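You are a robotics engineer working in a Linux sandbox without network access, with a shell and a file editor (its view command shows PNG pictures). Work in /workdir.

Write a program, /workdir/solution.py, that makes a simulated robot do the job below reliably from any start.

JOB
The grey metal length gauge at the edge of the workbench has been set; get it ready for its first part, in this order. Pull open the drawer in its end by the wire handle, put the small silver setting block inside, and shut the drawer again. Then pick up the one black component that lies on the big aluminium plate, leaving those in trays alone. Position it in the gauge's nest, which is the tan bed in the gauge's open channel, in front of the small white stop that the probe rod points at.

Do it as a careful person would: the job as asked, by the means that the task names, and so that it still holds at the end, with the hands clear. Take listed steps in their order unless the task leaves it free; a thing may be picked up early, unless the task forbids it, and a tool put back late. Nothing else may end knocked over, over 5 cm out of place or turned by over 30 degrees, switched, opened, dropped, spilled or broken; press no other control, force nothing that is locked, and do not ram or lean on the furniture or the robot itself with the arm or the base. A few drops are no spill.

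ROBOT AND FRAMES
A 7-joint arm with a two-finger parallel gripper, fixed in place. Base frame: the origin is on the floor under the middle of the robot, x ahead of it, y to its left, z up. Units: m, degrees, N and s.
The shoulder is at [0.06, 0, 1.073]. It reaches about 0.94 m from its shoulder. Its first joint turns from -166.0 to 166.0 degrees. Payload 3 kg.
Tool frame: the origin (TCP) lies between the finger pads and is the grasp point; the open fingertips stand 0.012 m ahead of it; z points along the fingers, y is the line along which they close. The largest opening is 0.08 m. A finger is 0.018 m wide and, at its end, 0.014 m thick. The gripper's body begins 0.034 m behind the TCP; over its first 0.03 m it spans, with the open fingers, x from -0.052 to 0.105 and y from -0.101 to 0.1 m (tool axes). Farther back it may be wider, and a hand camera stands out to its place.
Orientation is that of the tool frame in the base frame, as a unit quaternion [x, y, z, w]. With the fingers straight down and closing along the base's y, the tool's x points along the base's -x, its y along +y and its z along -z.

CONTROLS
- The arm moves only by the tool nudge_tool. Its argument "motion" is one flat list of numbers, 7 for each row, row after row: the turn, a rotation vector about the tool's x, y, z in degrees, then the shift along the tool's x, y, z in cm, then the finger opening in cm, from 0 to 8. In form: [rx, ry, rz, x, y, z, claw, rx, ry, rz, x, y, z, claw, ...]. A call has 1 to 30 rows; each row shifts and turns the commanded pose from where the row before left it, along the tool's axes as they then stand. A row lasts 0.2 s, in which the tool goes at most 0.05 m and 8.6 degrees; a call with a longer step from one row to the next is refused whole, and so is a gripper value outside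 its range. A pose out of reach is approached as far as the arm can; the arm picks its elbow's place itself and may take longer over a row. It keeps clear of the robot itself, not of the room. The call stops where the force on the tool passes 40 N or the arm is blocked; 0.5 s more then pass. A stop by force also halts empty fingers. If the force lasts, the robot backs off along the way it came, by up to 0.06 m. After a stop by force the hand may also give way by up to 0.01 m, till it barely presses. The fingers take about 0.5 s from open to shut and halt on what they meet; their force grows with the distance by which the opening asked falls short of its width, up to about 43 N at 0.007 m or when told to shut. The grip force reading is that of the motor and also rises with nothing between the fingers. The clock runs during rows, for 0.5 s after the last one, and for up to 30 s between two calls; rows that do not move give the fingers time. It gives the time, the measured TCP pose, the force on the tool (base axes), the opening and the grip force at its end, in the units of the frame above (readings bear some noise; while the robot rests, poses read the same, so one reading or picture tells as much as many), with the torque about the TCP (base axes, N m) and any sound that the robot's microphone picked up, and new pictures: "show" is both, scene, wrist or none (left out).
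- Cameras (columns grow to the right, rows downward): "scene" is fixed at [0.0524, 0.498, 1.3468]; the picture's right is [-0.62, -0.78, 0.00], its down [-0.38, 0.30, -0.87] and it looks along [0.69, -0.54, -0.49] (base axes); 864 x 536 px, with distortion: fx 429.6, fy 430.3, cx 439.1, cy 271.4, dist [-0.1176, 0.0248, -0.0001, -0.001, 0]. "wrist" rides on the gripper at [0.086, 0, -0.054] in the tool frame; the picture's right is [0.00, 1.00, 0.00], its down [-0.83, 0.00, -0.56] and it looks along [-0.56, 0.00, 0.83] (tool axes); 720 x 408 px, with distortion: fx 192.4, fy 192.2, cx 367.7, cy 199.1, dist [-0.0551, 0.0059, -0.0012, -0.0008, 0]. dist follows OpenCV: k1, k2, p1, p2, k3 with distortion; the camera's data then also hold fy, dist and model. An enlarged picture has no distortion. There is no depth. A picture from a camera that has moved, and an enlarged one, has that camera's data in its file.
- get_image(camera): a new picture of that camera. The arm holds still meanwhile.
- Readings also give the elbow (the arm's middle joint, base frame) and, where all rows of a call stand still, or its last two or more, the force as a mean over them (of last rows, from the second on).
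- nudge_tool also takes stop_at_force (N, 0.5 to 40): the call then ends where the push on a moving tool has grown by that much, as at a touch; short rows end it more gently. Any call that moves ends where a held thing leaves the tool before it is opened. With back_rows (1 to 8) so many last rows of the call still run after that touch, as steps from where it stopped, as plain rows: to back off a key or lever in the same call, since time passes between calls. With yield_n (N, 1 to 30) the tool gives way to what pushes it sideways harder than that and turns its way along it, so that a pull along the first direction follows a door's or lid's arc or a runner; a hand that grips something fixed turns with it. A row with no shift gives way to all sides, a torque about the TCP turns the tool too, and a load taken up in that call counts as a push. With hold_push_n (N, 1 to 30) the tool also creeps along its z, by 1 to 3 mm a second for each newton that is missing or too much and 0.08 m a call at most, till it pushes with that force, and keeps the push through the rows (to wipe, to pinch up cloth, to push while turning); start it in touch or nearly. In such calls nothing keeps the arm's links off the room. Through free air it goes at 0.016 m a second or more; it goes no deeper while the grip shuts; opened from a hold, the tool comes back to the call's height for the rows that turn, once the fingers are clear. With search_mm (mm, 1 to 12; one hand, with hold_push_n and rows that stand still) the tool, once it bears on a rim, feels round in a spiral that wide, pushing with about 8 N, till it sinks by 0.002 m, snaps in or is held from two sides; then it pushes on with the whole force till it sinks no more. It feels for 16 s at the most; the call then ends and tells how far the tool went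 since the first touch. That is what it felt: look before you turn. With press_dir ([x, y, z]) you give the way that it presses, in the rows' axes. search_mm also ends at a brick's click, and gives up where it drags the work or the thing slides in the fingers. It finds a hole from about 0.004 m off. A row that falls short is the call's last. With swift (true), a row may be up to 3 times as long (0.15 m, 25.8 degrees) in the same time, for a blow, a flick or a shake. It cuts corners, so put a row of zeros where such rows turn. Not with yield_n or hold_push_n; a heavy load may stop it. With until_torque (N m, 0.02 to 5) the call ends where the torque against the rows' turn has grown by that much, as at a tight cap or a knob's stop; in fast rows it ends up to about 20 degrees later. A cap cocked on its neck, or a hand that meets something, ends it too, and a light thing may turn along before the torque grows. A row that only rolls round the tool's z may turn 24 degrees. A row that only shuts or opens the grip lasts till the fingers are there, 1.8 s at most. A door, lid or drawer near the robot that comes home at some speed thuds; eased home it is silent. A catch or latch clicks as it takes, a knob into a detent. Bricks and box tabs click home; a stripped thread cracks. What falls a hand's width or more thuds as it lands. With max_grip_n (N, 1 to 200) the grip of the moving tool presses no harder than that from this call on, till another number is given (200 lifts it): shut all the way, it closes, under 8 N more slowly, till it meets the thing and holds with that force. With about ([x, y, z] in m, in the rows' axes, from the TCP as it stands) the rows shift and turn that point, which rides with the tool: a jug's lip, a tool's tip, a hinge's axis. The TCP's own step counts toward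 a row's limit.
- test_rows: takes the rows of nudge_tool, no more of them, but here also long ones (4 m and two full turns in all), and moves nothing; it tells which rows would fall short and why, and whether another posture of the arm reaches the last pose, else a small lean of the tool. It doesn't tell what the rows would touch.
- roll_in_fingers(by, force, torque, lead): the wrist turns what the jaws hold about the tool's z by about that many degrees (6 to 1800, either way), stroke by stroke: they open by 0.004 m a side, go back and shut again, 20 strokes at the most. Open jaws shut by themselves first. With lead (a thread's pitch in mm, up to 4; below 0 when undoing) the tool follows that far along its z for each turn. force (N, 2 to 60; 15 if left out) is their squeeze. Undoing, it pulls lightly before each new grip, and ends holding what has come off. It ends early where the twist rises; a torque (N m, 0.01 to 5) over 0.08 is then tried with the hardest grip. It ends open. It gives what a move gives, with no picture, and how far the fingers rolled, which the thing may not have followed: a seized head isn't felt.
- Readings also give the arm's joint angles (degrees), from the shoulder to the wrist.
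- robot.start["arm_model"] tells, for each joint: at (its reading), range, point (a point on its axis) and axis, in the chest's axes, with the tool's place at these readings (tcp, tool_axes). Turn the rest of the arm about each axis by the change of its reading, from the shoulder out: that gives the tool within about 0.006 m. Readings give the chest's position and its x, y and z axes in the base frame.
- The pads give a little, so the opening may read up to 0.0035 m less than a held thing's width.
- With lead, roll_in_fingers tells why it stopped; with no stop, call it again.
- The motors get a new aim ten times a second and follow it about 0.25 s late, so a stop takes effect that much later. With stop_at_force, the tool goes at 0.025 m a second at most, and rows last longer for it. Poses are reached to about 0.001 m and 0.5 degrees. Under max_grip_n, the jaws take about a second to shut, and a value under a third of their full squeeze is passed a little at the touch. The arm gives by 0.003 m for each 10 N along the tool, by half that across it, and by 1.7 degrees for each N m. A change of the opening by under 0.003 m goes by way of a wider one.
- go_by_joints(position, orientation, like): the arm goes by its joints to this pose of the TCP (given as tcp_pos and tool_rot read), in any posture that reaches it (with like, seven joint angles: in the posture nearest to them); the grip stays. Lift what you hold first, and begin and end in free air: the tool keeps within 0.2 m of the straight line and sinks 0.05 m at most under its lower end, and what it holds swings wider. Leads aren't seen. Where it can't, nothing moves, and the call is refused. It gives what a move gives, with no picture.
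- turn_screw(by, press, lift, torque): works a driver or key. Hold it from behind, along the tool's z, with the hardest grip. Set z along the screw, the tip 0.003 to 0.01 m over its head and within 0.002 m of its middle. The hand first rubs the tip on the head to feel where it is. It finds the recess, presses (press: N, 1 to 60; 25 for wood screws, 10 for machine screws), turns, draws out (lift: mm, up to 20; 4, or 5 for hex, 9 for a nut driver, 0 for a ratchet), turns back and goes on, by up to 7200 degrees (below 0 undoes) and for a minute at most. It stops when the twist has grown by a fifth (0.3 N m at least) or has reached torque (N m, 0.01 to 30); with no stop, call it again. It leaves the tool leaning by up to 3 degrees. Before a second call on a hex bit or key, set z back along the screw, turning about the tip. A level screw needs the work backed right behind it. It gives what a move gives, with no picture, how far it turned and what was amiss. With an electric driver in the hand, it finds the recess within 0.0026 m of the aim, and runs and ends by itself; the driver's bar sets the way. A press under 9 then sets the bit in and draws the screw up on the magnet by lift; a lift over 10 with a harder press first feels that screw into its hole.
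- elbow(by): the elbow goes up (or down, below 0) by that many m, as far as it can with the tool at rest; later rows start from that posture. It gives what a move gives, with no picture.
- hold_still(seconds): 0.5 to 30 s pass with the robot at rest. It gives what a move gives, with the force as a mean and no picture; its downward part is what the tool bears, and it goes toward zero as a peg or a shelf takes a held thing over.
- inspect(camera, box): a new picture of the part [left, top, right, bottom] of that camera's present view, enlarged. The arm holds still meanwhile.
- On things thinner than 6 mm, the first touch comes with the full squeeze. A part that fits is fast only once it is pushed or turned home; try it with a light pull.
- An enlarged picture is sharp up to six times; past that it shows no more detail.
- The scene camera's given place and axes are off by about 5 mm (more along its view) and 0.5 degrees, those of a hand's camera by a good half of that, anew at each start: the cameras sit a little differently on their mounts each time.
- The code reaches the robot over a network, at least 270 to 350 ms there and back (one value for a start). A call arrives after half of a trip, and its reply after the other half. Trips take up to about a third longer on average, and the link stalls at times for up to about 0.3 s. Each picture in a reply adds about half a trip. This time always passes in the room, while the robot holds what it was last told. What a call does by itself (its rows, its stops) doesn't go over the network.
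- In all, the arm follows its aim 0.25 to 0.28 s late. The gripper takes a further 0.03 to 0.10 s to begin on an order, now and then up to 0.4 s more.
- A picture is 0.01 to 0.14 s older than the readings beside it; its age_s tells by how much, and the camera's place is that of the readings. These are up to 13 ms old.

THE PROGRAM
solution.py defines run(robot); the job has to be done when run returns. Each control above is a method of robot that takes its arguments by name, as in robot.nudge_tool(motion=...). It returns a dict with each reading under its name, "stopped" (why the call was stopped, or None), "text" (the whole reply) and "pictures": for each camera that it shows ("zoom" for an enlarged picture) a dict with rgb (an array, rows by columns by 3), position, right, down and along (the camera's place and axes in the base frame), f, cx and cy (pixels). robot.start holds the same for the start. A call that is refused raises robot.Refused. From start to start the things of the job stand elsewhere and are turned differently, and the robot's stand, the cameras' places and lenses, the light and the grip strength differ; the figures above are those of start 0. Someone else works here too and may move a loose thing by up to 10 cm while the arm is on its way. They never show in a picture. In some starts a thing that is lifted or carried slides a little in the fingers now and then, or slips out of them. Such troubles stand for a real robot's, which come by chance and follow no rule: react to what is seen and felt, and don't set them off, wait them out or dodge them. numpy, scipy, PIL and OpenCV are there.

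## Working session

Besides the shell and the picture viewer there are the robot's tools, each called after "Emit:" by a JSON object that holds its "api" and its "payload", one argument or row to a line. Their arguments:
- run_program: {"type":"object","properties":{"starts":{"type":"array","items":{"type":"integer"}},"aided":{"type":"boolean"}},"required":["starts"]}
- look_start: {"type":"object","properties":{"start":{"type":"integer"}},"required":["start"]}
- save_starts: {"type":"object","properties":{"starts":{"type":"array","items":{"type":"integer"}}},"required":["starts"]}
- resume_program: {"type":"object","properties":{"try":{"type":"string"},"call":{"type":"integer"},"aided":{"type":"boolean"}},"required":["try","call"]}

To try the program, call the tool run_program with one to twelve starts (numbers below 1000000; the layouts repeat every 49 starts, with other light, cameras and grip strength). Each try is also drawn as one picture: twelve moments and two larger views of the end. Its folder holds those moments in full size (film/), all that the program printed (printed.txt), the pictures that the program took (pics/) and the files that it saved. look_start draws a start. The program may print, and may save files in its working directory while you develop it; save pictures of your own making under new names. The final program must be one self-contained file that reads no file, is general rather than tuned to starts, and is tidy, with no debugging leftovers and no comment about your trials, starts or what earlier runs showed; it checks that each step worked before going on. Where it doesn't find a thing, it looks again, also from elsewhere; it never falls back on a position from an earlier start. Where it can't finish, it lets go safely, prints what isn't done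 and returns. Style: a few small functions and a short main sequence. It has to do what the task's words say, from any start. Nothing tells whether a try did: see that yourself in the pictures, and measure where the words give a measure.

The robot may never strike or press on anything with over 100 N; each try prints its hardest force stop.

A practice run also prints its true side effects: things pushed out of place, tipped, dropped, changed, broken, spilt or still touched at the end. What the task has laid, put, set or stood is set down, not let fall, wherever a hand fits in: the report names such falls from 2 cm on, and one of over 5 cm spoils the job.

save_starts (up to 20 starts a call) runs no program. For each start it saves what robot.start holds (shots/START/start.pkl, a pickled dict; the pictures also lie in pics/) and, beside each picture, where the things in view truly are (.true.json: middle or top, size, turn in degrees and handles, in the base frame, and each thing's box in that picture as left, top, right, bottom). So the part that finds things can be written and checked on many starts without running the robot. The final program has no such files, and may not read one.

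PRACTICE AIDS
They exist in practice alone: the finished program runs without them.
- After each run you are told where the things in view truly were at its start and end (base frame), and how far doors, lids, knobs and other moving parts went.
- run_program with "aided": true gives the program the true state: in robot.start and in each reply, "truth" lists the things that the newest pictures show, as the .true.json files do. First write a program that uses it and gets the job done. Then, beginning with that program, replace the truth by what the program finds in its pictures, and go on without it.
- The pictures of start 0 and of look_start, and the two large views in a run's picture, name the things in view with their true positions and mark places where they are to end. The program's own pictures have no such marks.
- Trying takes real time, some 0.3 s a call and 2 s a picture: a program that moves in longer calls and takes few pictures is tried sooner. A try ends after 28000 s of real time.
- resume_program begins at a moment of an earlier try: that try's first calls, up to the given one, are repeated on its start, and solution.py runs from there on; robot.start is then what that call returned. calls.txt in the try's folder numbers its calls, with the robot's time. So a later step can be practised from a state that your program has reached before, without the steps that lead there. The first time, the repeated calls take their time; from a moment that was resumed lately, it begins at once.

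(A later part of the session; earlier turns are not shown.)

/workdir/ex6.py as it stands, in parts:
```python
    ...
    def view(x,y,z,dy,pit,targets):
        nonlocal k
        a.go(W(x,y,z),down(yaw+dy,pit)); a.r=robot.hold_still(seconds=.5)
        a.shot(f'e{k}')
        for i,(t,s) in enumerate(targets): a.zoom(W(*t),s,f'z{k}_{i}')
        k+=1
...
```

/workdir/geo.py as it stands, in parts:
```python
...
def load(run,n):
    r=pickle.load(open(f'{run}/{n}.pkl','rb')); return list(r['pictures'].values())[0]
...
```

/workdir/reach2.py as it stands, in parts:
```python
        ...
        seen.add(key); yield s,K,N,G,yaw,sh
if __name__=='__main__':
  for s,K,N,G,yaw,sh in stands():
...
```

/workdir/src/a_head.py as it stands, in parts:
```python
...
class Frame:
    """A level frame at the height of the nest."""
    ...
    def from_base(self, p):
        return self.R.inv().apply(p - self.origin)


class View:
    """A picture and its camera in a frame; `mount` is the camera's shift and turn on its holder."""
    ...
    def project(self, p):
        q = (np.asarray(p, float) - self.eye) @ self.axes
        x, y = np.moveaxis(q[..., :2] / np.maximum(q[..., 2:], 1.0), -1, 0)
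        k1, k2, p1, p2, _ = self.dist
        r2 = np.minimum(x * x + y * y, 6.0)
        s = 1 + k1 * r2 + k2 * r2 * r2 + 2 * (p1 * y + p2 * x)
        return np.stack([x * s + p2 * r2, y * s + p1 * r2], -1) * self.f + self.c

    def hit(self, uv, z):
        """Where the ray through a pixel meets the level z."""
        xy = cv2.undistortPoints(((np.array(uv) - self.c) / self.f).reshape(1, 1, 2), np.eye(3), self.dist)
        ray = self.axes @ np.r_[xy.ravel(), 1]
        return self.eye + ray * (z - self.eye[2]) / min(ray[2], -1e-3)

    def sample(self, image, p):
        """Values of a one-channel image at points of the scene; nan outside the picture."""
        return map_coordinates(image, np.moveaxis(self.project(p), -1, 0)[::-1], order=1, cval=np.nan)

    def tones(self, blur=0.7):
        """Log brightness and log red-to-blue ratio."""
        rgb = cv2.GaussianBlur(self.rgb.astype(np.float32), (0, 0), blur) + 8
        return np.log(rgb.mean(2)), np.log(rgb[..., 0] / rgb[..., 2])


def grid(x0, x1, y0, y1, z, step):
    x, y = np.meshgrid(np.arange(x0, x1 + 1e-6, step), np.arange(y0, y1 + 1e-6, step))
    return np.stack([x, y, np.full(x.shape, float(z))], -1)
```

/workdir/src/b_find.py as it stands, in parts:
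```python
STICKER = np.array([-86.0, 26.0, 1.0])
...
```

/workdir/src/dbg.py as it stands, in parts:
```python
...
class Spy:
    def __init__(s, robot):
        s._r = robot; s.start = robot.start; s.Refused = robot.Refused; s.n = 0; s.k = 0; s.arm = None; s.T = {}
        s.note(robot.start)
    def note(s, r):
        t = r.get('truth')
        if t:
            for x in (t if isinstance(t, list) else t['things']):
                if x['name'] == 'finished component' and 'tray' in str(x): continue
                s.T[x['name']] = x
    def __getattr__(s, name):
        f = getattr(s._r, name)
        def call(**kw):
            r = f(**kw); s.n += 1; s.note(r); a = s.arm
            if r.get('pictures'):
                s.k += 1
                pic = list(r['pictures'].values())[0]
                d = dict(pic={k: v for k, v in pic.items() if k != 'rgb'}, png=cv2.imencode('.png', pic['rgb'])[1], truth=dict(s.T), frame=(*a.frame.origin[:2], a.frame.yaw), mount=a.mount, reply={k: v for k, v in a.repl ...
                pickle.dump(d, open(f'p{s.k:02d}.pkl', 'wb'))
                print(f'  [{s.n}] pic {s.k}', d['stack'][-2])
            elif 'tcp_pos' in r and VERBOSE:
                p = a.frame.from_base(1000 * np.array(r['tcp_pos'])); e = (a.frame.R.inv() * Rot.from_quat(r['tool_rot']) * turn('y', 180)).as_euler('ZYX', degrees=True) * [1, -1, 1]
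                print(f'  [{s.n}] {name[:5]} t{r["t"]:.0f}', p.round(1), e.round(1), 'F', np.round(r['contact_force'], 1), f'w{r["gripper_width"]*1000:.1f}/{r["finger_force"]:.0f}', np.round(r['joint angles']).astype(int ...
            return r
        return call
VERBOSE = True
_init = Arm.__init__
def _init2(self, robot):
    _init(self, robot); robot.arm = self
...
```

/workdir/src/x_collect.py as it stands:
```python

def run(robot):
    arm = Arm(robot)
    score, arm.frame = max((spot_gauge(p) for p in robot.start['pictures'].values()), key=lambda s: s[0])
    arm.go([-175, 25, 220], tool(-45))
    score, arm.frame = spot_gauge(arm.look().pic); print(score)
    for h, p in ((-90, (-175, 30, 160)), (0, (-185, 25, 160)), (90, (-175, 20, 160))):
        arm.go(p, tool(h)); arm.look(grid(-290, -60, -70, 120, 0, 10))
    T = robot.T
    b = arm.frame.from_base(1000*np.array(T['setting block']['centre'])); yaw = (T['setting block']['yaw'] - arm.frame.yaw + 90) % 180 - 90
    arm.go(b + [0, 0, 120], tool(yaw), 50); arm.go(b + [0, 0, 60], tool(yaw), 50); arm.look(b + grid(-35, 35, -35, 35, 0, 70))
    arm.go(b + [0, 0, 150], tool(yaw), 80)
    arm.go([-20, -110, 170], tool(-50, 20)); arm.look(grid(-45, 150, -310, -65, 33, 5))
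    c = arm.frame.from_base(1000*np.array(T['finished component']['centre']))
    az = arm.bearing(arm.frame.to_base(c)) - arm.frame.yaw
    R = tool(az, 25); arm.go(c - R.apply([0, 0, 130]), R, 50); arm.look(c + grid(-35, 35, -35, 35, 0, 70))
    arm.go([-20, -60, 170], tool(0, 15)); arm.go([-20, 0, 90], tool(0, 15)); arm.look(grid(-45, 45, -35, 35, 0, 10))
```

Emit:
{"api": "run_program", "payload": {
  "starts": [10,16],
  "aided": true
}}

```text
start 10: the program ran to its end; ended at 31 s after 19 calls; force stops 0; side effects: none; picture: runs/013_start10/film.png
truly, at the start (base frame, m): gauge drawer middle [0.604, -0.181, 0.79], slid to 0.0 (shut 0.0, open 0.15); setting block middle [0.542, -0.128, 0.837], turned 47.0 degrees; finished component middle [0.888, -0.337, 0.868], turned -143.0 degrees; gauge nest top [0.8, -0.205, 0.832], turned 0.0 degrees; nip button middle [0.267, -0.417, 0.837], slid to -0.0 (shut 0.0, open 0.004); bench power switch middle [0.214, -0.417, 0.84], turned to 90.0 degrees (shut 0.0, open 90.0); gauge button middle [0.317, -0.417, 0.837], slid to -0.0 (shut 0.0, open 0.004); reset button middle [0.366, -0.417, 0.837], slid to -0.0 (shut 0.0, open 0.004); ink pad middle [0.255, -0.54, 0.788], turned 0.0 degrees; raw component middle [0.413, -0.53, 0.787], turned 3.0 degrees; parts scale tare button middle [0.105, -0.536, 0.799], slid to -0.0 (shut 0.0, open 0.002); raw component middle [0.413, -0.582, 0.787], turned 7.0 degrees; raw component middle [0.465, -0.52, 0.787], turned 0.0 degrees; parts tray middle [0.465, -0.55, 0.786], turned 0.0 degrees; parts scale middle [0.05, -0.45, 0.789], turned 0.0 degrees; raw component middle [0.465, -0.582, 0.787], turned 1.0 degrees
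truly, at the end (base frame, m): gauge drawer middle [0.604, -0.181, 0.79], slid to 0.0 (shut 0.0, open 0.15); setting block middle [0.564, -0.18, 0.837], turned 42.0 degrees; finished component middle [0.888, -0.337, 0.868], turned -143.0 degrees; gauge nest top [0.8, -0.205, 0.832], turned 0.0 degrees; steel rod middle [0.721, -0.186, 0.836], turned 0.0 degrees; gauge probe middle [0.881, -0.205, 0.836], slid to -0.0 (shut 0.0, open 0.036); thin air tube middle [0.802, -0.096, 0.821]; finished component middle [0.734, -0.338, 0.807], turned -1.0 degrees; finished component middle [0.701, -0.339, 0.824], turned 0.0 degrees; finished component middle [0.668, -0.296, 0.807], turned 1.0 degrees; finished component middle [0.635, -0.296, 0.824], turned 0.0 degrees; finished component middle [0.668, -0.339, 0.824], turned -1.0 degrees; long nylon shim middle [0.983, -0.208, 0.902], turned 0.0 degrees; finished component middle [0.734, -0.382, 0.824], turned 1.0 degrees; finished component middle [0.635, -0.339, 0.824], turned 1.0 degrees; blister tray middle [0.668, -0.402, 0.839], turned 0.0 degrees
truly, parts that move: gauge drawer slides from 0 (shut) to 150 (open) mm: 0 at the start, 0 to 0 on the way, 0 at the end; nip button slides from 0 (shut) to 4 (open) mm: -0 at the start, -0 to -0 on the way, -0 at the end; bench power switch turns from 0 (shut) to 90 (open) degrees: 90 at the start, 90 to 90 on the way, 90 at the end; gauge button slides from 0 (shut) to 4 (open) mm: -0 at the start, -0 to -0 on the way, -0 at the end; reset button slides from 0 (shut) to 4 (open) mm: -0 at the start, -0 to -0 on the way, -0 at the end; parts scale tare button slides from 0 (shut) to 2 (open) mm: -0 at the start, -0 to -0 on the way, -0 at the end; second far bristle tips slides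 from 0 (shut) to 28 (open) mm: -0 at the start, -0 to -0 on the way, -0 at the end; gauge probe slides from 0 (shut) to 36 (open) mm: -0 at the start, -0 to -0 on the way, -0 at the end
  [1] nudge t4 [-175.3   25.4  218.4] [-45.    0.1   0. ] F [-0.8  0.4 -0.3] w79.8/0 [-36  14  20 105  -5  62  31]  
  [2] pic 1 run
0.8887424692519764
  [3] nudge t7 [-174.6   29.8  161.2] [-90.1   0.2   0. ] F [ 0.  -0.4 -0.5] w79.8/0 [-34  12  18 116  -5  53  76]  
  [4] pic 2 run
  [5] nudge t10 [-184.9   25.1  160.3] [0.3 0.  0. ] F [ 0.4 -0.7  0.6] w79.8/0 [-41  11  24 118  -6  52 -14]  
  [6] pic 3 run
  [7] nudge t14 [-175.7   20.   159.9] [90.2  0.3  0.2] F [-0.3 -0.4 -0.2] w79.8/0 [ -51   14   35  115  -10   54 -102]  
  [8] pic 4 run
  [9] nudge t17 [-253.7   75.   124.5] [46.5  0.1 -0.3] F [ 0.   0.8 -0.6] w50.0/0 [-48   1  33 136  -1  43 -61]  
  [10] nudge t18 [-254.2   74.9   64.1] [47.3 -0.3  0.1] F [ 0.2  0.1 -0.2] w50.0/0 [-46  10  31 137  -9  35 -56]  
  [11] pic 5 run
  [12] nudge t20 [-255.9   73.6  156.3] [46.8 -0.  -0.1] F [-1.3  0.2 -0.3] w80.1/0 [-47  -3  31 134   2  48 -63]  
  [13] nudge t24 [ -19.9 -108.7  170. ] [-50.1  19.7   0.2] F [ 0.2  0.7 -0.2] w80.1/0 [-28  38   8  80 -19  47  39]  
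  [14] pic 6 run
  [15] nudge t27 [-208.1 -109.3  111.1] [-30.4  25.2   0.2] F [ 0.4 -0.3  0.5] w50.2/0 [-49  15  17 130 -16  11  12]  
  [16] pic 7 run
  [17] nudge t29 [-19.6 -57.8 168.1] [ 0.2 14.6 -0.1] F [-0.2  0.4 -0.4] w50.2/0 [-42  39  29  82 -16  50 -13]  
  [18] nudge t31 [-19.3  -2.6  89.1] [-0.3 15.2  0.1] F [0.  0.5 0.2] w50.2/0 [-38  41  26  91 -18  38  -7]  
  [19] pic 8 run

start 16: the program ran to its end; ended at 31 s after 19 calls; force stops 0; side effects: none; picture: runs/013_start16/film.png
truly, at the start (base frame, m): gauge drawer middle [0.131, 0.504, 0.79], slid to 0.0 (shut 0.0, open 0.15); setting block middle [0.157, 0.568, 0.837], turned -117.0 degrees; gauge drawer tray top [0.131, 0.49, 0.778], turned 90.0 degrees; finished component middle [0.415, 0.727, 0.868], turned -173.0 degrees; gauge nest top [0.155, 0.7, 0.832], turned 90.0 degrees; reset button middle [0.367, 0.266, 0.837], slid to -0.0 (shut 0.0, open 0.004); finished component middle [0.288, 0.502, 0.824], turned 89.0 degrees; gauge button middle [0.367, 0.217, 0.837], slid to -0.0 (shut 0.0, open 0.004); finished component middle [0.246, 0.535, 0.824], turned 90.0 degrees; finished component middle [0.331, 0.502, 0.824], turned 91.0 degrees; finished component middle [0.289, 0.535, 0.824], turned 91.0 degrees; finished component middle [0.246, 0.535, 0.807], turned 90.0 degrees; nip button middle [0.367, 0.167, 0.837], slid to -0.0 (shut 0.0, open 0.004); finished component middle [0.374, 0.503, 0.841], turned 89.0 degrees; finished component middle [0.332, 0.535, 0.824], turned 88.0 degrees; finished component middle [0.289, 0.568, 0.824], turned 89.0 degrees
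truly, at the end (base frame, m): gauge drawer middle [0.131, 0.504, 0.79], slid to 0.0 (shut 0.0, open 0.15); finished component middle [0.415, 0.727, 0.868], turned -173.0 degrees; gauge nest top [0.155, 0.7, 0.832], turned 90.0 degrees; steel rod middle [0.135, 0.621, 0.836], turned 90.0 degrees; gauge probe middle [0.155, 0.781, 0.836], slid to -0.0 (shut 0.0, open 0.036); thin air tube middle [0.046, 0.702, 0.821]; finished component middle [0.288, 0.634, 0.807], turned 89.0 degrees; nylon shim middle [0.118, 0.859, 0.902], turned 90.0 degrees; finished component middle [0.246, 0.568, 0.807], turned 91.0 degrees; finished component middle [0.289, 0.601, 0.824], turned 90.0 degrees; nylon shim middle [0.118, 0.869, 0.902], turned 90.0 degrees; finished component middle [0.289, 0.568, 0.824], turned 89.0 degrees; long nylon shim middle [0.158, 0.883, 0.902], turned 90.0 degrees; finished component middle [0.332, 0.634, 0.824], turned 91.0 degrees; blister tray middle [0.352, 0.568, 0.839], turned 90.0 degrees; finished component middle [0.288, 0.502, 0.824], turned 89.0 degrees
truly, parts that move: gauge drawer slides from 0 (shut) to 150 (open) mm: 0 at the start, 0 to 0 on the way, 0 at the end; reset button slides from 0 (shut) to 4 (open) mm: -0 at the start, -0 to -0 on the way, -0 at the end; gauge button slides from 0 (shut) to 4 (open) mm: -0 at the start, -0 to -0 on the way, -0 at the end; nip button slides from 0 (shut) to 4 (open) mm: -0 at the start, -0 to -0 on the way, -0 at the end; gauge probe slides from 0 (shut) to 36 (open) mm: -0 at the start, -0 to -0 on the way, -0 at the end; second far bristle tips slides from 0 (shut) to 28 (open) mm: -0 at the start, -0 to -0 on the way, -0 at the end
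  [1] nudge t3 [-172.8   25.7  221.3] [-44.8  -0.1   0. ] F [ 0.1 -0.9 -0.2] w80.1/0 [ 77  -1   5 123   0  59  37]  
  [2] pic 1 run
0.8819616874291214
  [3] nudge t6 [-176.6   28.6  158.2] [-90.5   0.1   0. ] F [-0.4  0.1  0.2] w80.1/0 [ 76   2   6 129   0  49  84]  
  [4] pic 2 run
  [5] nudge t10 [-184.7   25.3  160.2] [0.4 0.  0.2] F [ 0.3 -0.3  0.1] w80.1/0 [ 73   1  10 130   0  49  -8]  
  [6] pic 3 run
  [7] nudge t14 [-175.7   20.2  160.4] [90.1 -0.   0. ] F [-0.1  0.5  0.1] w80.1/0 [ 69   2  13 128  -1  50 -98]  
  [8] pic 4 run
  [9] nudge t18 [-132.1   -3.8  124.5] [-27.3  -0.   -0.3] F [ 0.4  0.2 -0.6] w50.0/0 [ 73  13   7 120  -2  48  19]  
  [10] nudge t19 [-131.6   -2.9   64.8] [-27.1   0.1   0.2] F [0.5 0.3 0.1] w50.0/0 [ 76  19   5 122  -2  40  19]  
  [11] pic 5 run
  [12] nudge t21 [-132.2   -3.8  155.8] [-27.1   0.    0.3] F [ 0.1 -0.4 -0.1] w79.9/0 [ 74  10   6 119  -1  51  18]  
  [13] nudge t24 [ -18.  -109.2  172.2] [-49.7  20.   -0.2] F [-0.1 -0.4 -0.9] w79.9/0 [ 77  24  -3 100 -16  40  46]  
  [14] pic 6 run
  [15] nudge t26 [-215.5 -113.1  107. ] [-22.7  25.3  -0.3] F [0.2 1.  0.4] w50.1/0 [ 61   3   5 148  -3   4   2]  
  [16] pic 7 run
  [17] nudge t29 [-20.3 -64.  171.2] [-0.5 14.5  0.4] F [-0.6 -0.3 -0.3] w50.1/0 [ 67  23  10 102   0  41 -13]  
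  [18] nudge t30 [-20.4  -0.1  90.1] [-0.1 15.2 -0.1] F [ 0.9  0.  -0.5] w50.1/0 [ 72  28  10 108  -5  30  -5]  
  [19] pic 8 run
```

```bash
cd /workdir && cat > dev.py <<'EOF'
import pickle,glob,sys,time,os
for f in ('a_head','b_find','c_arm','d_see','e_plan'):
    if os.path.exists(f'src/{f}.py'): exec(open(f'src/{f}.py').read())
np.set_printoptions(suppress=True,linewidth=200,precision=2)
def rec(run,k):
    d=pickle.load(open(f'{run}/p{k:02d}.pkl','rb')); d['pic']['rgb']=cv2.imdecode(d['png'],1); return d
def rdir(n,s): return f'runs/{int(n):03d}_start{s}'
def sheet(ims,cols=3,sc=.66,out='v/a.png'):
    o=[]
    for name,im in ims:
        c=np.zeros((412,720,3),'u1'); h,w=im.shape[:2]; c[:min(h,412),:min(w,720)]=im[:412,:720,::-1]; cv2.putText(c,str(name),(5,400),0,.8,(0,255,0),2); o.append(cv2.resize(c,None,fx=sc,fy=sc,interpolation=cv2.INTER_AREA))
    while len(o)%cols: o.append(o[0]*0)
    cv2.imwrite(out,np.vstack([np.hstack(o[i:i+cols]) for i in range(0,len(o),cols)]))
if __name__=='__main__':
    run=rdir(sys.argv[1],sys.argv[2]); ks=[int(a) for a in sys.argv[3:]] or range(1,len(glob.glob(run+'/p??.pkl'))+1)
    n=len(ks); sheet([(k,rec(run,k)['pic']['rgb']) for k in ks],2 if n<=4 else 3 if n<=12 else 4,1 if n<=2 else .8 if n<=4 else .66 if n<=12 else .55)
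EOF
python3 dev.py 13 10
```

```text
(no output)
```

View /workdir/v/a.png

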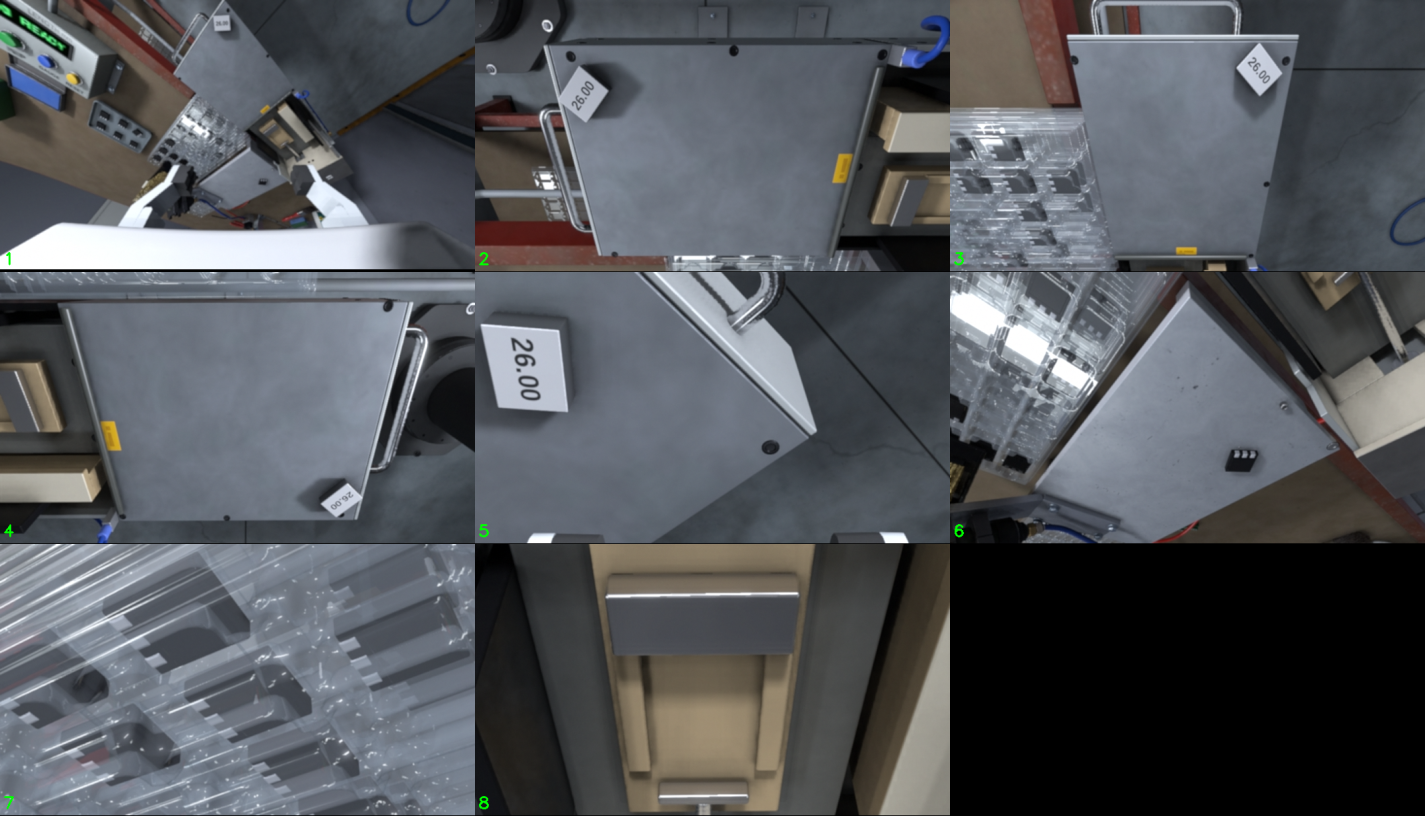

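```bash
cd /workdir && cat > src/d_see.py <<'EOF'

SCREWS = np.array([[-78, 98, 1], [-166.4, 100, 1], [-263, 97, 1], [-263.8, -53.7, 1]])


def flatten(view, image, plane):
    """The picture laid onto a grid of points, with its middle tone where it shows nothing."""
    flat = view.sample(image, plane)
    return np.nan_to_num(flat, nan=np.nanmedian(flat) if np.isfinite(flat).any() else 0).astype(np.float32)


def disc(radius):
    x = np.arange(-int(radius) - 1, int(radius) + 2)
    return np.clip(radius + .5 - np.hypot(x, x[:, None]), 0, 1).astype(np.float32)


def landmarks(view, leeway):
    """The sticker and the cover's screws, as pairs of known place and pixel."""
    light, warm = view.tones()
    found, step = [], .25
    for mark in [STICKER, *SCREWS]:
        plane = mark + grid(-28, 28, -28, 28, 0, step)
        if mark is STICKER:
            flat = flatten(view, warm, plane)
            strength = cv2.blur(np.minimum(flat - np.median(flat), .7), (int(10 / step) + 1, int(22 / step) + 1))
        else:
            dark = cv2.morphologyEx(flatten(view, light, plane), cv2.MORPH_BLACKHAT, np.uint8(disc(5 / step) > .5))
            strength = cv2.filter2D(dark, -1, disc(3.3 / step) / disc(3.3 / step).sum())
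        strength = cv2.GaussianBlur(strength, (0, 0), .7 / step) * (np.linalg.norm(plane - mark, axis=2) < leeway)
        if strength.max() > .15:
            found.append((mark, view.project(plane.reshape(-1, 3)[strength.argmax()])))
    return found


def survey(pics, frame):
    """The gauge's frame and the camera's mount that best explain the landmarks, and how many fit."""
    def misses(x):
        views = [View(pic, Frame(*x[:3]), x[3:]) for pic in pics]
        return np.array([(view.hit(uv, mark[2]) - mark)[:2] for view, marks in zip(views, seen) for mark, uv in marks])

    x = np.r_[frame.origin[:2], frame.yaw, np.zeros(6)]
    for leeway, scale in ((14, 3), (6, 1), (2.5, .4)):
        seen = [landmarks(View(pic, Frame(*x[:3]), x[3:]), leeway) for pic in pics]
        x = least_squares(lambda x: np.r_[misses(x).ravel(), x[3:6] / 10, x[6:]], x, loss='cauchy', f_scale=scale).x
    survey.m = misses(x)
    return Frame(*x[:3]), x[3:], int((np.abs(misses(x)).reshape(-1, 2).max(1) < .8).sum())

EOF
cat > t_cal.py <<'EOF'
from dev import *
def gtruth(T):
    ax=T['gauge drawer']['axis']; return np.array(T['gauge nest']['top'])*1000,np.degrees(np.arctan2(-ax[1],-ax[0]))
if __name__=='__main__':
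  for run in sys.argv[1:]:
    run=glob.glob(f'runs/{run}')[0]
    D=[rec(run,k) for k in(2,3,4)]; t=time.time()
    F,m,n=survey([d['pic'] for d in D],Frame(*D[0]['frame'])); N,yaw=gtruth(D[-1]['truth'])
    print(run,F.origin-N,round(F.yaw-yaw,2),m,n,round(time.time()-t,1)); print(survey.m.T)
EOF
python3 t_cal.py 013_start10 013_start16
```

```text
runs/013_start10 [-0.22  1.18  0.  ] 0.1 [ 0.17  1.81  0.18 -0.13  0.04 -0.  ] 13 0.6
[[ 0.39  0.   -0.06 -0.06  0.31  0.23 -0.74 -0.23 -0.17  0.04  0.46  0.13 -0.21 -1.34 -0.05]
 [-0.04 -0.58  0.2  -0.02  1.53 -0.05 -0.66 -0.06 -0.2   0.21  0.02  0.07 -0.12  0.71  0.14]]
runs/013_start16 [ 0.72 -1.02  0.  ] -0.19 [-2.06 -0.3  -4.29 -0.32 -0.13 -0.07] 12 0.5
[[ 1.01 -0.02  0.07 -0.32  0.22  1.03 -0.22 -0.18 -0.36  0.2   0.77  0.51 -0.15 -0.87 -0.01]
 [ 0.04 -0.08 -0.1  -0.14  0.6  -0.   -0.35 -0.14  0.05  0.33 -0.04 -0.15  0.36  0.11  0.03]]
```

```bash
cd /workdir && python3 - <<'EOF'
s=open('src/dbg.py').read()
s=s.replace("""                if x['name'] == 'finished component' and 'tray' in str(x): continue
                s.T[x['name']] = x
""","""                if x['name'] not in ('finished component', 'setting block', 'gauge nest', 'gauge drawer'): continue
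                if x['name'] == 'finished component':
                    s.comps.append(x); continue
                s.T[x['name']] = x
            if 'gauge nest' in s.T and 'gauge drawer' in s.T:
                ax = s.T['gauge drawer']['axis']; F = Frame(*np.array(s.T['gauge nest']['top'][:2]) * 1000, np.degrees(np.arctan2(-ax[1], -ax[0])))
                for x in s.comps:
                    c = F.from_base(1000 * np.array(x['centre']))
                    if c[2] > 25 or (c[1] > -60 and c[0] > -290) or (c[2] > 10 and c[0] > -45): s.T[x['name']] = x
                s.comps = []
""").replace("s.T = {}","s.T = {}; s.comps = []")
s=s.replace("print(f'  [","log(f'  [").replace("VERBOSE = True","""VERBOSE = True
def log(*a):
    with open('log.txt', 'a') as f: print(*a, file=f)""")
open('src/dbg.py','w').write(s)
EOF
cat src/a_head.py src/b_find.py src/c_arm.py src/x_collect.py src/dbg.py > solution.py; python3 -c "import solution"
```

```text
(no output)
```

Emit:
{"api": "run_program", "payload": {
  "starts": [7,11,15,12,22,44,33,40],
  "aided": true
}}

```text
start 7: the program ran to its end; ended at 31 s after 19 calls; force stops 0; side effects: none; picture: runs/014_start7/film.png
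truly, at the start (base frame, m): gauge drawer middle [0.481, 0.354, 0.79], slid to 0.0 (shut 0.0, open 0.15); setting block middle [0.505, 0.289, 0.837], turned -91.0 degrees; finished component middle [0.732, 0.542, 0.868], turned 62.0 degrees; gauge nest top [0.505, 0.55, 0.832], turned 90.0 degrees; thin air tube middle [0.396, 0.552, 0.821]; steel rod middle [0.485, 0.471, 0.836], turned 90.0 degrees; gauge probe middle [0.505, 0.631, 0.836], slid to -0.0 (shut 0.0, open 0.036); finished component middle [0.596, 0.385, 0.824], turned 90.0 degrees; finished component middle [0.596, 0.418, 0.807], turned 91.0 degrees; finished component middle [0.596, 0.385, 0.807], turned 90.0 degrees
truly, at the end (base frame, m): gauge drawer middle [0.481, 0.354, 0.79], slid to 0.0 (shut 0.0, open 0.15); finished component middle [0.732, 0.542, 0.868], turned 62.0 degrees; gauge nest top [0.505, 0.55, 0.832], turned 90.0 degrees; steel rod middle [0.485, 0.471, 0.836], turned 90.0 degrees; gauge probe middle [0.505, 0.631, 0.836], slid to -0.0 (shut 0.0, open 0.036); thin air tube middle [0.396, 0.552, 0.821]; finished component middle [0.638, 0.484, 0.807], turned 89.0 degrees; finished component middle [0.639, 0.451, 0.824], turned 90.0 degrees; finished component middle [0.596, 0.418, 0.807], turned 91.0 degrees; finished component middle [0.639, 0.418, 0.824], turned 89.0 degrees; finished component middle [0.682, 0.484, 0.824], turned 91.0 degrees; blister tray middle [0.702, 0.418, 0.839], turned 90.0 degrees; blister tray middle [0.703, 0.418, 0.822], turned 90.0 degrees; finished component middle [0.724, 0.484, 0.807], turned 91.0 degrees; blister tray middle [0.703, 0.418, 0.805], turned 90.0 degrees; finished component middle [0.724, 0.451, 0.807], turned 90.0 degrees
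truly, parts that move: gauge drawer slides from 0 (shut) to 150 (open) mm: 0 at the start, 0 to 0 on the way, 0 at the end; gauge probe slides from 0 (shut) to 36 (open) mm: -0 at the start, -0 to -0 on the way, -0 at the end; second far bristle tips slides from 0 (shut) to 28 (open) mm: -0 at the start, -0 to -0 on the way, -0 at the end; second far bristle tuft turns from 0 (shut) to 50 (open) degrees: -0 at the start, -0 to -0 on the way, -0 at the end; far nipper jaw turns from 0 (shut) to 7 (open) degrees: 7 at the start, 7 to 7 on the way, 7 at the end; first far bristle tips slides from 0 (shut) to 28 (open) mm: -0 at the start, -0 to -0 on the way, -0 at the end; near nipper jaw turns from 0 (shut) to 7 (open) degrees: 7 at the start, 7 to 7 on the way, 7 at the end; first far bristle tuft turns from 0 (shut) to 50 (open) degrees: -0 at the start, -0 to -0 on the way, -0 at the end
0.8319979782964846

start 11: the program ran to its end; ended at 29 s after 19 calls; force stops 0; side effects: none; picture: runs/014_start11/film.png
truly, at the start (base frame, m): gauge drawer middle [0.181, 0.504, 0.79], slid to 0.0 (shut 0.0, open 0.15); setting block middle [0.117, 0.569, 0.837], turned -123.0 degrees; gauge drawer tray top [0.181, 0.49, 0.778], turned 90.0 degrees; finished component middle [0.299, 0.692, 0.868], turned -37.0 degrees; gauge nest top [0.205, 0.7, 0.832], turned 90.0 degrees; finished component middle [0.295, 0.535, 0.824], turned 90.0 degrees; finished component middle [0.338, 0.502, 0.824], turned 89.0 degrees; finished component middle [0.338, 0.535, 0.824], turned 91.0 degrees; finished component middle [0.381, 0.502, 0.824], turned 91.0 degrees; finished component middle [0.338, 0.568, 0.824], turned 89.0 degrees; finished component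 middle [0.295, 0.535, 0.807], turned 90.0 degrees; first far bristle tips middle [0.504, 0.55, 0.928], slid to -0.0 (shut 0.0, open 0.028); finished component middle [0.424, 0.503, 0.841], turned 89.0 degrees; finished component middle [0.381, 0.535, 0.824], turned 88.0 degrees; second far bristle tips middle [0.498, 0.581, 0.928], slid to -0.0 (shut 0.0, open 0.028); finished component middle [0.295, 0.568, 0.807], turned 91.0 degrees
truly, at the end (base frame, m): setting block middle [0.117, 0.569, 0.837], turned -123.0 degrees; finished component middle [0.299, 0.692, 0.868], turned -37.0 degrees; gauge nest top [0.205, 0.7, 0.832], turned 90.0 degrees; steel rod middle [0.185, 0.621, 0.836], turned 90.0 degrees; gauge probe middle [0.205, 0.781, 0.836], slid to -0.0 (shut 0.0, open 0.036); thin air tube middle [0.095, 0.702, 0.821]; finished component middle [0.338, 0.634, 0.807], turned 89.0 degrees; finished component middle [0.339, 0.601, 0.824], turned 90.0 degrees; finished component middle [0.295, 0.568, 0.807], turned 91.0 degrees; nylon shim middle [0.168, 0.859, 0.902], turned 90.0 degrees; nylon shim middle [0.168, 0.869, 0.902], turned 90.0 degrees; finished component middle [0.295, 0.535, 0.824], turned 90.0 degrees; finished component middle [0.338, 0.568, 0.824], turned 89.0 degrees; long nylon shim middle [0.207, 0.883, 0.902], turned 90.0 degrees; finished component middle [0.382, 0.634, 0.824], turned 91.0 degrees; blister tray middle [0.402, 0.569, 0.839], turned 90.0 degrees
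truly, parts that move: gauge drawer slides from 0 (shut) to 150 (open) mm: 0 at the start, 0 to 0 on the way, 0 at the end; first far bristle tips slides from 0 (shut) to 28 (open) mm: -0 at the start, -0 to -0 on the way, -0 at the end; second far bristle tips slides from 0 (shut) to 28 (open) mm: -0 at the start, -0 to -0 on the way, -0 at the end; gauge probe slides from 0 (shut) to 36 (open) mm: -0 at the start, -0 to -0 on the way, -0 at the end
0.849132369963373

start 15: the program ran to its end; ended at 30 s after 19 calls; force stops 0; side effects: none; picture: runs/014_start15/film.png
truly, at the start (base frame, m): gauge drawer middle [0.331, 0.504, 0.79], slid to 0.0 (shut 0.0, open 0.15); setting block middle [0.366, 0.47, 0.837], turned 154.0 degrees; finished component middle [0.453, 0.794, 0.868], turned -104.0 degrees; gauge nest top [0.355, 0.7, 0.832], turned 90.0 degrees; finished component middle [0.446, 0.535, 0.824], turned 90.0 degrees; finished component middle [0.488, 0.502, 0.824], turned 89.0 degrees; steel rod middle [0.336, 0.621, 0.836], turned 90.0 degrees; finished component middle [0.446, 0.535, 0.807], turned 90.0 degrees; finished component middle [0.489, 0.535, 0.824], turned 91.0 degrees; finished component middle [0.446, 0.568, 0.807], turned 91.0 degrees; finished component middle [0.489, 0.568, 0.824], turned 89.0 degrees; finished component middle [0.531, 0.502, 0.824], turned 91.0 degrees; finished component middle [0.532, 0.535, 0.824], turned 88.0 degrees; finished component middle [0.489, 0.601, 0.824], turned 90.0 degrees; finished component middle [0.574, 0.503, 0.841], turned 89.0 degrees; blister tray middle [0.552, 0.568, 0.839], turned 90.0 degrees
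truly, at the end (base frame, m): gauge drawer middle [0.331, 0.504, 0.79], slid to 0.0 (shut 0.0, open 0.15); setting block middle [0.366, 0.47, 0.837], turned 154.0 degrees; finished component middle [0.453, 0.794, 0.868], turned -104.0 degrees; gauge nest top [0.355, 0.7, 0.832], turned 90.0 degrees; steel rod middle [0.336, 0.621, 0.836], turned 90.0 degrees; gauge probe middle [0.355, 0.781, 0.836], slid to -0.0 (shut 0.0, open 0.036); thin air tube middle [0.246, 0.702, 0.821]; finished component middle [0.488, 0.634, 0.807], turned 89.0 degrees; finished component middle [0.489, 0.601, 0.824], turned 90.0 degrees; finished component middle [0.446, 0.568, 0.807], turned 91.0 degrees; nylon shim middle [0.318, 0.859, 0.902], turned 90.0 degrees; nylon shim middle [0.318, 0.869, 0.902], turned 90.0 degrees; finished component middle [0.489, 0.568, 0.824], turned 89.0 degrees; long nylon shim middle [0.358, 0.883, 0.902], turned 90.0 degrees; finished component middle [0.532, 0.634, 0.824], turned 91.0 degrees; blister tray middle [0.552, 0.568, 0.839], turned 90.0 degrees
truly, parts that move: gauge drawer slides from 0 (shut) to 150 (open) mm: 0 at the start, 0 to 0 on the way, 0 at the end; second far bristle tips slides from 0 (shut) to 28 (open) mm: -0 at the start, -0 to -0 on the way, -0 at the end; gauge probe slides from 0 (shut) to 36 (open) mm: -0 at the start, -0 to -0 on the way, -0 at the end
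0.8434730098924459

start 12: the program ran to its end; ended at 30 s after 19 calls; force stops 0; side effects: none; picture: runs/014_start12/film.png
truly, at the start (base frame, m): gauge drawer middle [0.193, -0.59, 0.79], slid to 0.0 (shut 0.0, open 0.15); setting block middle [0.258, -0.565, 0.837], turned -32.0 degrees; gauge drawer tray top [0.183, -0.581, 0.778], turned -45.0 degrees; finished component middle [0.323, -0.878, 0.868], turned 89.0 degrees; gauge nest top [0.315, -0.746, 0.832], turned -45.0 degrees; steel rod middle [0.273, -0.676, 0.836], turned -45.0 degrees; thin air tube middle [0.393, -0.67, 0.821]; finished component middle [0.134, -0.693, 0.824], turned -45.0 degrees; finished component middle [0.134, -0.693, 0.807], turned -45.0 degrees
truly, at the end (base frame, m): finished component middle [0.323, -0.878, 0.868], turned 89.0 degrees; gauge nest top [0.315, -0.746, 0.832], turned -45.0 degrees; steel rod middle [0.273, -0.676, 0.836], turned -45.0 degrees; gauge probe middle [0.372, -0.803, 0.836], slid to -0.0 (shut 0.0, open 0.036); thin air tube middle [0.393, -0.67, 0.821]; finished component middle [0.174, -0.793, 0.807], turned -46.0 degrees; finished component middle [0.157, -0.716, 0.807], turned -44.0 degrees; finished component middle [0.15, -0.771, 0.824], turned -45.0 degrees; nylon shim middle [0.453, -0.832, 0.902], turned -45.0 degrees; nylon shim middle [0.46, -0.839, 0.902], turned -45.0 degrees; finished component middle [0.127, -0.747, 0.824], turned -46.0 degrees; long nylon shim middle [0.442, -0.877, 0.902], turned -45.0 degrees; finished component middle [0.143, -0.824, 0.824], turned -44.0 degrees; blister tray middle [0.082, -0.793, 0.839], turned -45.0 degrees; blister tray middle [0.081, -0.793, 0.822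], turned -45.0 degrees; finished component middle [0.113, -0.854, 0.807], turned -44.0 degrees
truly, parts that move: gauge drawer slides from 0 (shut) to 150 (open) mm: 0 at the start, 0 to 0 on the way, 0 at the end; gauge probe slides from 0 (shut) to 36 (open) mm: -0 at the start, -0 to -0 on the way, -0 at the end; second far bristle tips slides from 0 (shut) to 28 (open) mm: -0 at the start, -0 to -0 on the way, -0 at the end
0.8264485775460676

start 22: the program ran to its end; ended at 32 s after 19 calls; force stops 0; side effects: none; picture: runs/014_start22/film.png
truly, at the start (base frame, m): gauge drawer middle [0.554, -0.181, 0.79], slid to 0.0 (shut 0.0, open 0.15); setting block middle [0.511, -0.228, 0.837], turned -95.0 degrees; finished component middle [0.84, -0.454, 0.868], turned 154.0 degrees; gauge nest top [0.75, -0.205, 0.832], turned 0.0 degrees; steel rod middle [0.671, -0.186, 0.836], turned 0.0 degrees; finished component middle [0.585, -0.296, 0.824], turned 0.0 degrees; finished component middle [0.585, -0.296, 0.807], turned 0.0 degrees; thin air tube middle [0.752, -0.096, 0.821]; finished component middle [0.552, -0.338, 0.824], turned -1.0 degrees
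truly, at the end (base frame, m): gauge drawer middle [0.554, -0.181, 0.79], slid to 0.0 (shut 0.0, open 0.15); setting block middle [0.511, -0.228, 0.837], turned -95.0 degrees; finished component middle [0.84, -0.454, 0.868], turned 154.0 degrees; gauge nest top [0.75, -0.205, 0.832], turned 0.0 degrees; steel rod middle [0.671, -0.186, 0.836], turned 0.0 degrees; gauge probe middle [0.831, -0.205, 0.836], slid to -0.0 (shut 0.0, open 0.036); thin air tube middle [0.752, -0.096, 0.821]; finished component middle [0.684, -0.338, 0.807], turned -1.0 degrees; finished component middle [0.651, -0.339, 0.824], turned 0.0 degrees; finished component middle [0.618, -0.296, 0.807], turned 1.0 degrees; finished component middle [0.585, -0.296, 0.824], turned 0.0 degrees; finished component middle [0.618, -0.339, 0.824], turned -1.0 degrees; finished component middle [0.684, -0.382, 0.824], turned 1.0 degrees; finished component middle [0.585, -0.339, 0.824], turned 1.0 degrees; blister tray middle [0.618, -0.402, 0.839], turned 0.0 degrees; finished component middle [0.552, -0.338, 0.824], turned -1.0 degrees
truly, parts that move: gauge drawer slides from 0 (shut) to 150 (open) mm: 0 at the start, 0 to 0 on the way, 0 at the end; gauge probe slides from 0 (shut) to 36 (open) mm: -0 at the start, -0 to -0 on the way, -0 at the end; second far bristle tuft turns from 0 (shut) to 50 (open) degrees: -0 at the start, -0 to -0 on the way, -0 at the end; first far bristle tips slides from 0 (shut) to 28 (open) mm: -0 at the start, -0 to -0 on the way, -0 at the end; first far bristle tuft turns from 0 (shut) to 50 (open) degrees: -0 at the start, -0 to -0 on the way, -0 at the end
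0.9053365602663936

start 44: the program ran to its end; ended at 32 s after 19 calls; force stops 0; side effects: none; picture: runs/014_start44/film.png
truly, at the start (base frame, m): gauge drawer middle [0.373, 0.237, 0.79], slid to 0.0 (shut 0.0, open 0.15); setting block middle [0.332, 0.269, 0.837], turned 75.0 degrees; finished component middle [0.305, 0.581, 0.868], turned 63.0 degrees; gauge nest top [0.251, 0.392, 0.832], turned 135.0 degrees; long nylon shim middle [0.124, 0.524, 0.902], turned 135.0 degrees; nylon shim middle [0.105, 0.485, 0.902], turned 135.0 degrees; nylon shim middle [0.113, 0.479, 0.902], turned 135.0 degrees; gauge probe middle [0.194, 0.45, 0.836], slid to -0.0 (shut 0.0, open 0.036); thin air tube middle [0.173, 0.316, 0.821]; steel rod middle [0.293, 0.323, 0.836], turned 135.0 degrees; air hose middle [0.319, 0.76, 0.814]; finished component middle [0.392, 0.44, 0.807], turned 134.0 degrees
truly, at the end (base frame, m): gauge drawer middle [0.373, 0.237, 0.79], slid to 0.0 (shut 0.0, open 0.15); setting block middle [0.332, 0.269, 0.837], turned 75.0 degrees; finished component middle [0.305, 0.581, 0.868], turned 63.0 degrees; gauge nest top [0.251, 0.392, 0.832], turned 135.0 degrees; steel rod middle [0.293, 0.323, 0.836], turned 135.0 degrees; gauge probe middle [0.194, 0.45, 0.836], slid to -0.0 (shut 0.0, open 0.036); thin air tube middle [0.173, 0.316, 0.821]; finished component middle [0.392, 0.44, 0.807], turned 134.0 degrees; finished component middle [0.416, 0.417, 0.824], turned 135.0 degrees; finished component middle [0.409, 0.363, 0.807], turned 136.0 degrees; finished component middle [0.432, 0.34, 0.824], turned 135.0 degrees; finished component middle [0.439, 0.394, 0.824], turned 134.0 degrees; long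 nylon shim middle [0.124, 0.524, 0.902], turned 135.0 degrees; finished component middle [0.432, 0.34, 0.807], turned 135.0 degrees; finished component middle [0.423, 0.471, 0.824], turned 136.0 degrees; finished component middle [0.462, 0.37, 0.824], turned 136.0 degrees
truly, parts that move: gauge drawer slides from 0 (shut) to 150 (open) mm: 0 at the start, 0 to 0 on the way, 0 at the end; gauge probe slides from 0 (shut) to 36 (open) mm: -0 at the start, -0 to -0 on the way, -0 at the end; second far bristle tips slides from 0 (shut) to 28 (open) mm: -0 at the start, -0 to -0 on the way, -0 at the end; second far bristle tuft turns from 0 (shut) to 50 (open) degrees: -0 at the start, -0 to -0 on the way, -0 at the end
0.8954670943040666

start 33: the program ran to its end; ended at 31 s after 19 calls; force stops 0; side effects: none; picture: runs/014_start33/film.png
truly, at the start (base frame, m): gauge drawer middle [0.454, -0.281, 0.79], slid to 0.0 (shut 0.0, open 0.15); setting block middle [0.501, -0.271, 0.837], turned 120.0 degrees; gauge drawer tray top [0.44, -0.281, 0.778], turned 0.0 degrees; finished component middle [0.73, -0.534, 0.868], turned 154.0 degrees; gauge nest top [0.65, -0.305, 0.832], turned 0.0 degrees; steel rod middle [0.571, -0.286, 0.836], turned 0.0 degrees; finished component middle [0.485, -0.396, 0.824], turned 0.0 degrees; thin air tube middle [0.652, -0.196, 0.821]; finished component middle [0.485, -0.396, 0.807], turned 0.0 degrees; finished component middle [0.518, -0.396, 0.807], turned 1.0 degrees; finished component middle [0.485, -0.439, 0.824], turned 1.0 degrees; finished component middle [0.452, -0.438, 0.824], turned -1.0 degrees; finished component middle [0.518, -0.439, 0.824], turned -1.0 degrees; finished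 component middle [0.551, -0.439, 0.824], turned 0.0 degrees; gauge probe middle [0.731, -0.305, 0.836], slid to -0.0 (shut 0.0, open 0.036); nylon shim middle [0.809, -0.268, 0.902], turned 0.0 degrees
truly, at the end (base frame, m): gauge drawer middle [0.454, -0.281, 0.79], slid to 0.0 (shut 0.0, open 0.15); setting block middle [0.445, -0.275, 0.837], turned 132.0 degrees; finished component middle [0.73, -0.534, 0.868], turned 154.0 degrees; gauge nest top [0.65, -0.305, 0.832], turned 0.0 degrees; steel rod middle [0.571, -0.286, 0.836], turned 0.0 degrees; gauge probe middle [0.731, -0.305, 0.836], slid to -0.0 (shut 0.0, open 0.036); thin air tube middle [0.652, -0.196, 0.821]; finished component middle [0.584, -0.438, 0.807], turned -1.0 degrees; finished component middle [0.551, -0.439, 0.824], turned 0.0 degrees; finished component middle [0.518, -0.396, 0.807], turned 1.0 degrees; nylon shim middle [0.809, -0.268, 0.902], turned 0.0 degrees; nylon shim middle [0.819, -0.268, 0.902], turned 0.0 degrees; finished component middle [0.485, -0.396, 0.824], turned 0.0 degrees; finished component middle [0.518, -0.439, 0.824], turned -1.0 degrees; finished component middle [0.485, -0.396, 0.807], turned 0.0 degrees; long nylon shim middle [0.833, -0.308, 0.902], turned 0.0 degrees
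truly, parts that move: gauge drawer slides from 0 (shut) to 150 (open) mm: 0 at the start, 0 to 0 on the way, 0 at the end; gauge probe slides from 0 (shut) to 36 (open) mm: -0 at the start, -0 to -0 on the way, -0 at the end; second far bristle tips slides from 0 (shut) to 28 (open) mm: -0 at the start, -0 to -0 on the way, -0 at the end; second far bristle tuft turns from 0 (shut) to 50 (open) degrees: -0 at the start, -0 to -0 on the way, -0 at the end; far nipper jaw turns from 0 (shut) to 7 (open) degrees: 7 at the start, 7 to 7 on the way, 7 at the end; near nipper jaw turns from 0 (shut) to 7 (open) degrees: 7 at the start, 7 to 7 on the way, 7 at the end; first far bristle tips slides from 0 (shut) to 28 (open) mm: -0 at the start, -0 to -0 on the way, -0 at the end
0.9170198921418535

start 40: the program ran to its end; ended at 31 s after 19 calls; force stops 0; side effects: none; picture: runs/014_start40/film.png
truly, at the start (base frame, m): gauge drawer middle [0.231, 0.404, 0.79], slid to 0.0 (shut 0.0, open 0.15); setting block middle [0.271, 0.399, 0.837], turned 126.0 degrees; gauge drawer tray top [0.231, 0.39, 0.778], turned 90.0 degrees; finished component middle [0.536, 0.699, 0.868], turned -32.0 degrees; gauge nest top [0.255, 0.6, 0.832], turned 90.0 degrees; nip button middle [0.467, 0.067, 0.837], slid to -0.0 (shut 0.0, open 0.004); gauge button middle [0.467, 0.117, 0.837], slid to -0.0 (shut 0.0, open 0.004); bench power switch middle [0.467, 0.014, 0.84], turned to 90.0 degrees (shut 0.0, open 90.0); reset button middle [0.467, 0.166, 0.837], slid to -0.0 (shut 0.0, open 0.004); ink pad middle [0.59, 0.055, 0.788], turned 90.0 degrees; raw component middle [0.58, 0.213, 0.787], turned 93.0 degrees; raw component middle [0.57, 0.265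, 0.787], turned 90.0 degrees; parts scale tare button middle [0.586, -0.095, 0.799], slid to -0.0 (shut 0.0, open 0.002); parts scale middle [0.5, -0.15, 0.789], turned 90.0 degrees; raw component middle [0.632, 0.213, 0.787], turned 97.0 degrees; parts tray middle [0.6, 0.265, 0.786], turned 90.0 degrees
truly, at the end (base frame, m): gauge drawer middle [0.231, 0.404, 0.79], slid to 0.0 (shut 0.0, open 0.15); setting block middle [0.271, 0.399, 0.837], turned 126.0 degrees; finished component middle [0.536, 0.699, 0.868], turned -32.0 degrees; gauge nest top [0.255, 0.6, 0.832], turned 90.0 degrees; steel rod middle [0.235, 0.521, 0.836], turned 90.0 degrees; gauge probe middle [0.255, 0.681, 0.836], slid to -0.0 (shut 0.0, open 0.036); thin air tube middle [0.146, 0.602, 0.821]; finished component middle [0.388, 0.534, 0.807], turned 89.0 degrees; finished component middle [0.389, 0.501, 0.824], turned 90.0 degrees; finished component middle [0.346, 0.468, 0.807], turned 91.0 degrees; finished component middle [0.346, 0.435, 0.824], turned 90.0 degrees; finished component middle [0.389, 0.468, 0.824], turned 89.0 degrees; long nylon shim middle [0.258, 0.783, 0.902], turned 90.0 degrees; finished component middle [0.432, 0.534, 0.824], turned 91.0 degrees; finished component middle [0.389, 0.435, 0.824], turned 91.0 degrees; blister tray middle [0.452, 0.468, 0.839], turned 90.0 degrees
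truly, parts that move: gauge drawer slides from 0 (shut) to 150 (open) mm: 0 at the start, 0 to 0 on the way, 0 at the end; nip button slides from 0 (shut) to 4 (open) mm: -0 at the start, -0 to -0 on the way, -0 at the end; gauge button slides from 0 (shut) to 4 (open) mm: -0 at the start, -0 to -0 on the way, -0 at the end; bench power switch turns from 0 (shut) to 90 (open) degrees: 90 at the start, 90 to 90 on the way, 90 at the end; reset button slides from 0 (shut) to 4 (open) mm: -0 at the start, -0 to -0 on the way, -0 at the end; parts scale tare button slides from 0 (shut) to 2 (open) mm: -0 at the start, -0 to -0 on the way, -0 at the end; second far bristle tips slides from 0 (shut) to 28 (open) mm: -0 at the start, -0 to -0 on the way, -0 at the end; gauge probe slides from 0 (shut) to 36 (open) mm: -0 at the start, -0 to -0 on the way, -0 at the end
0.8512723405373417
```

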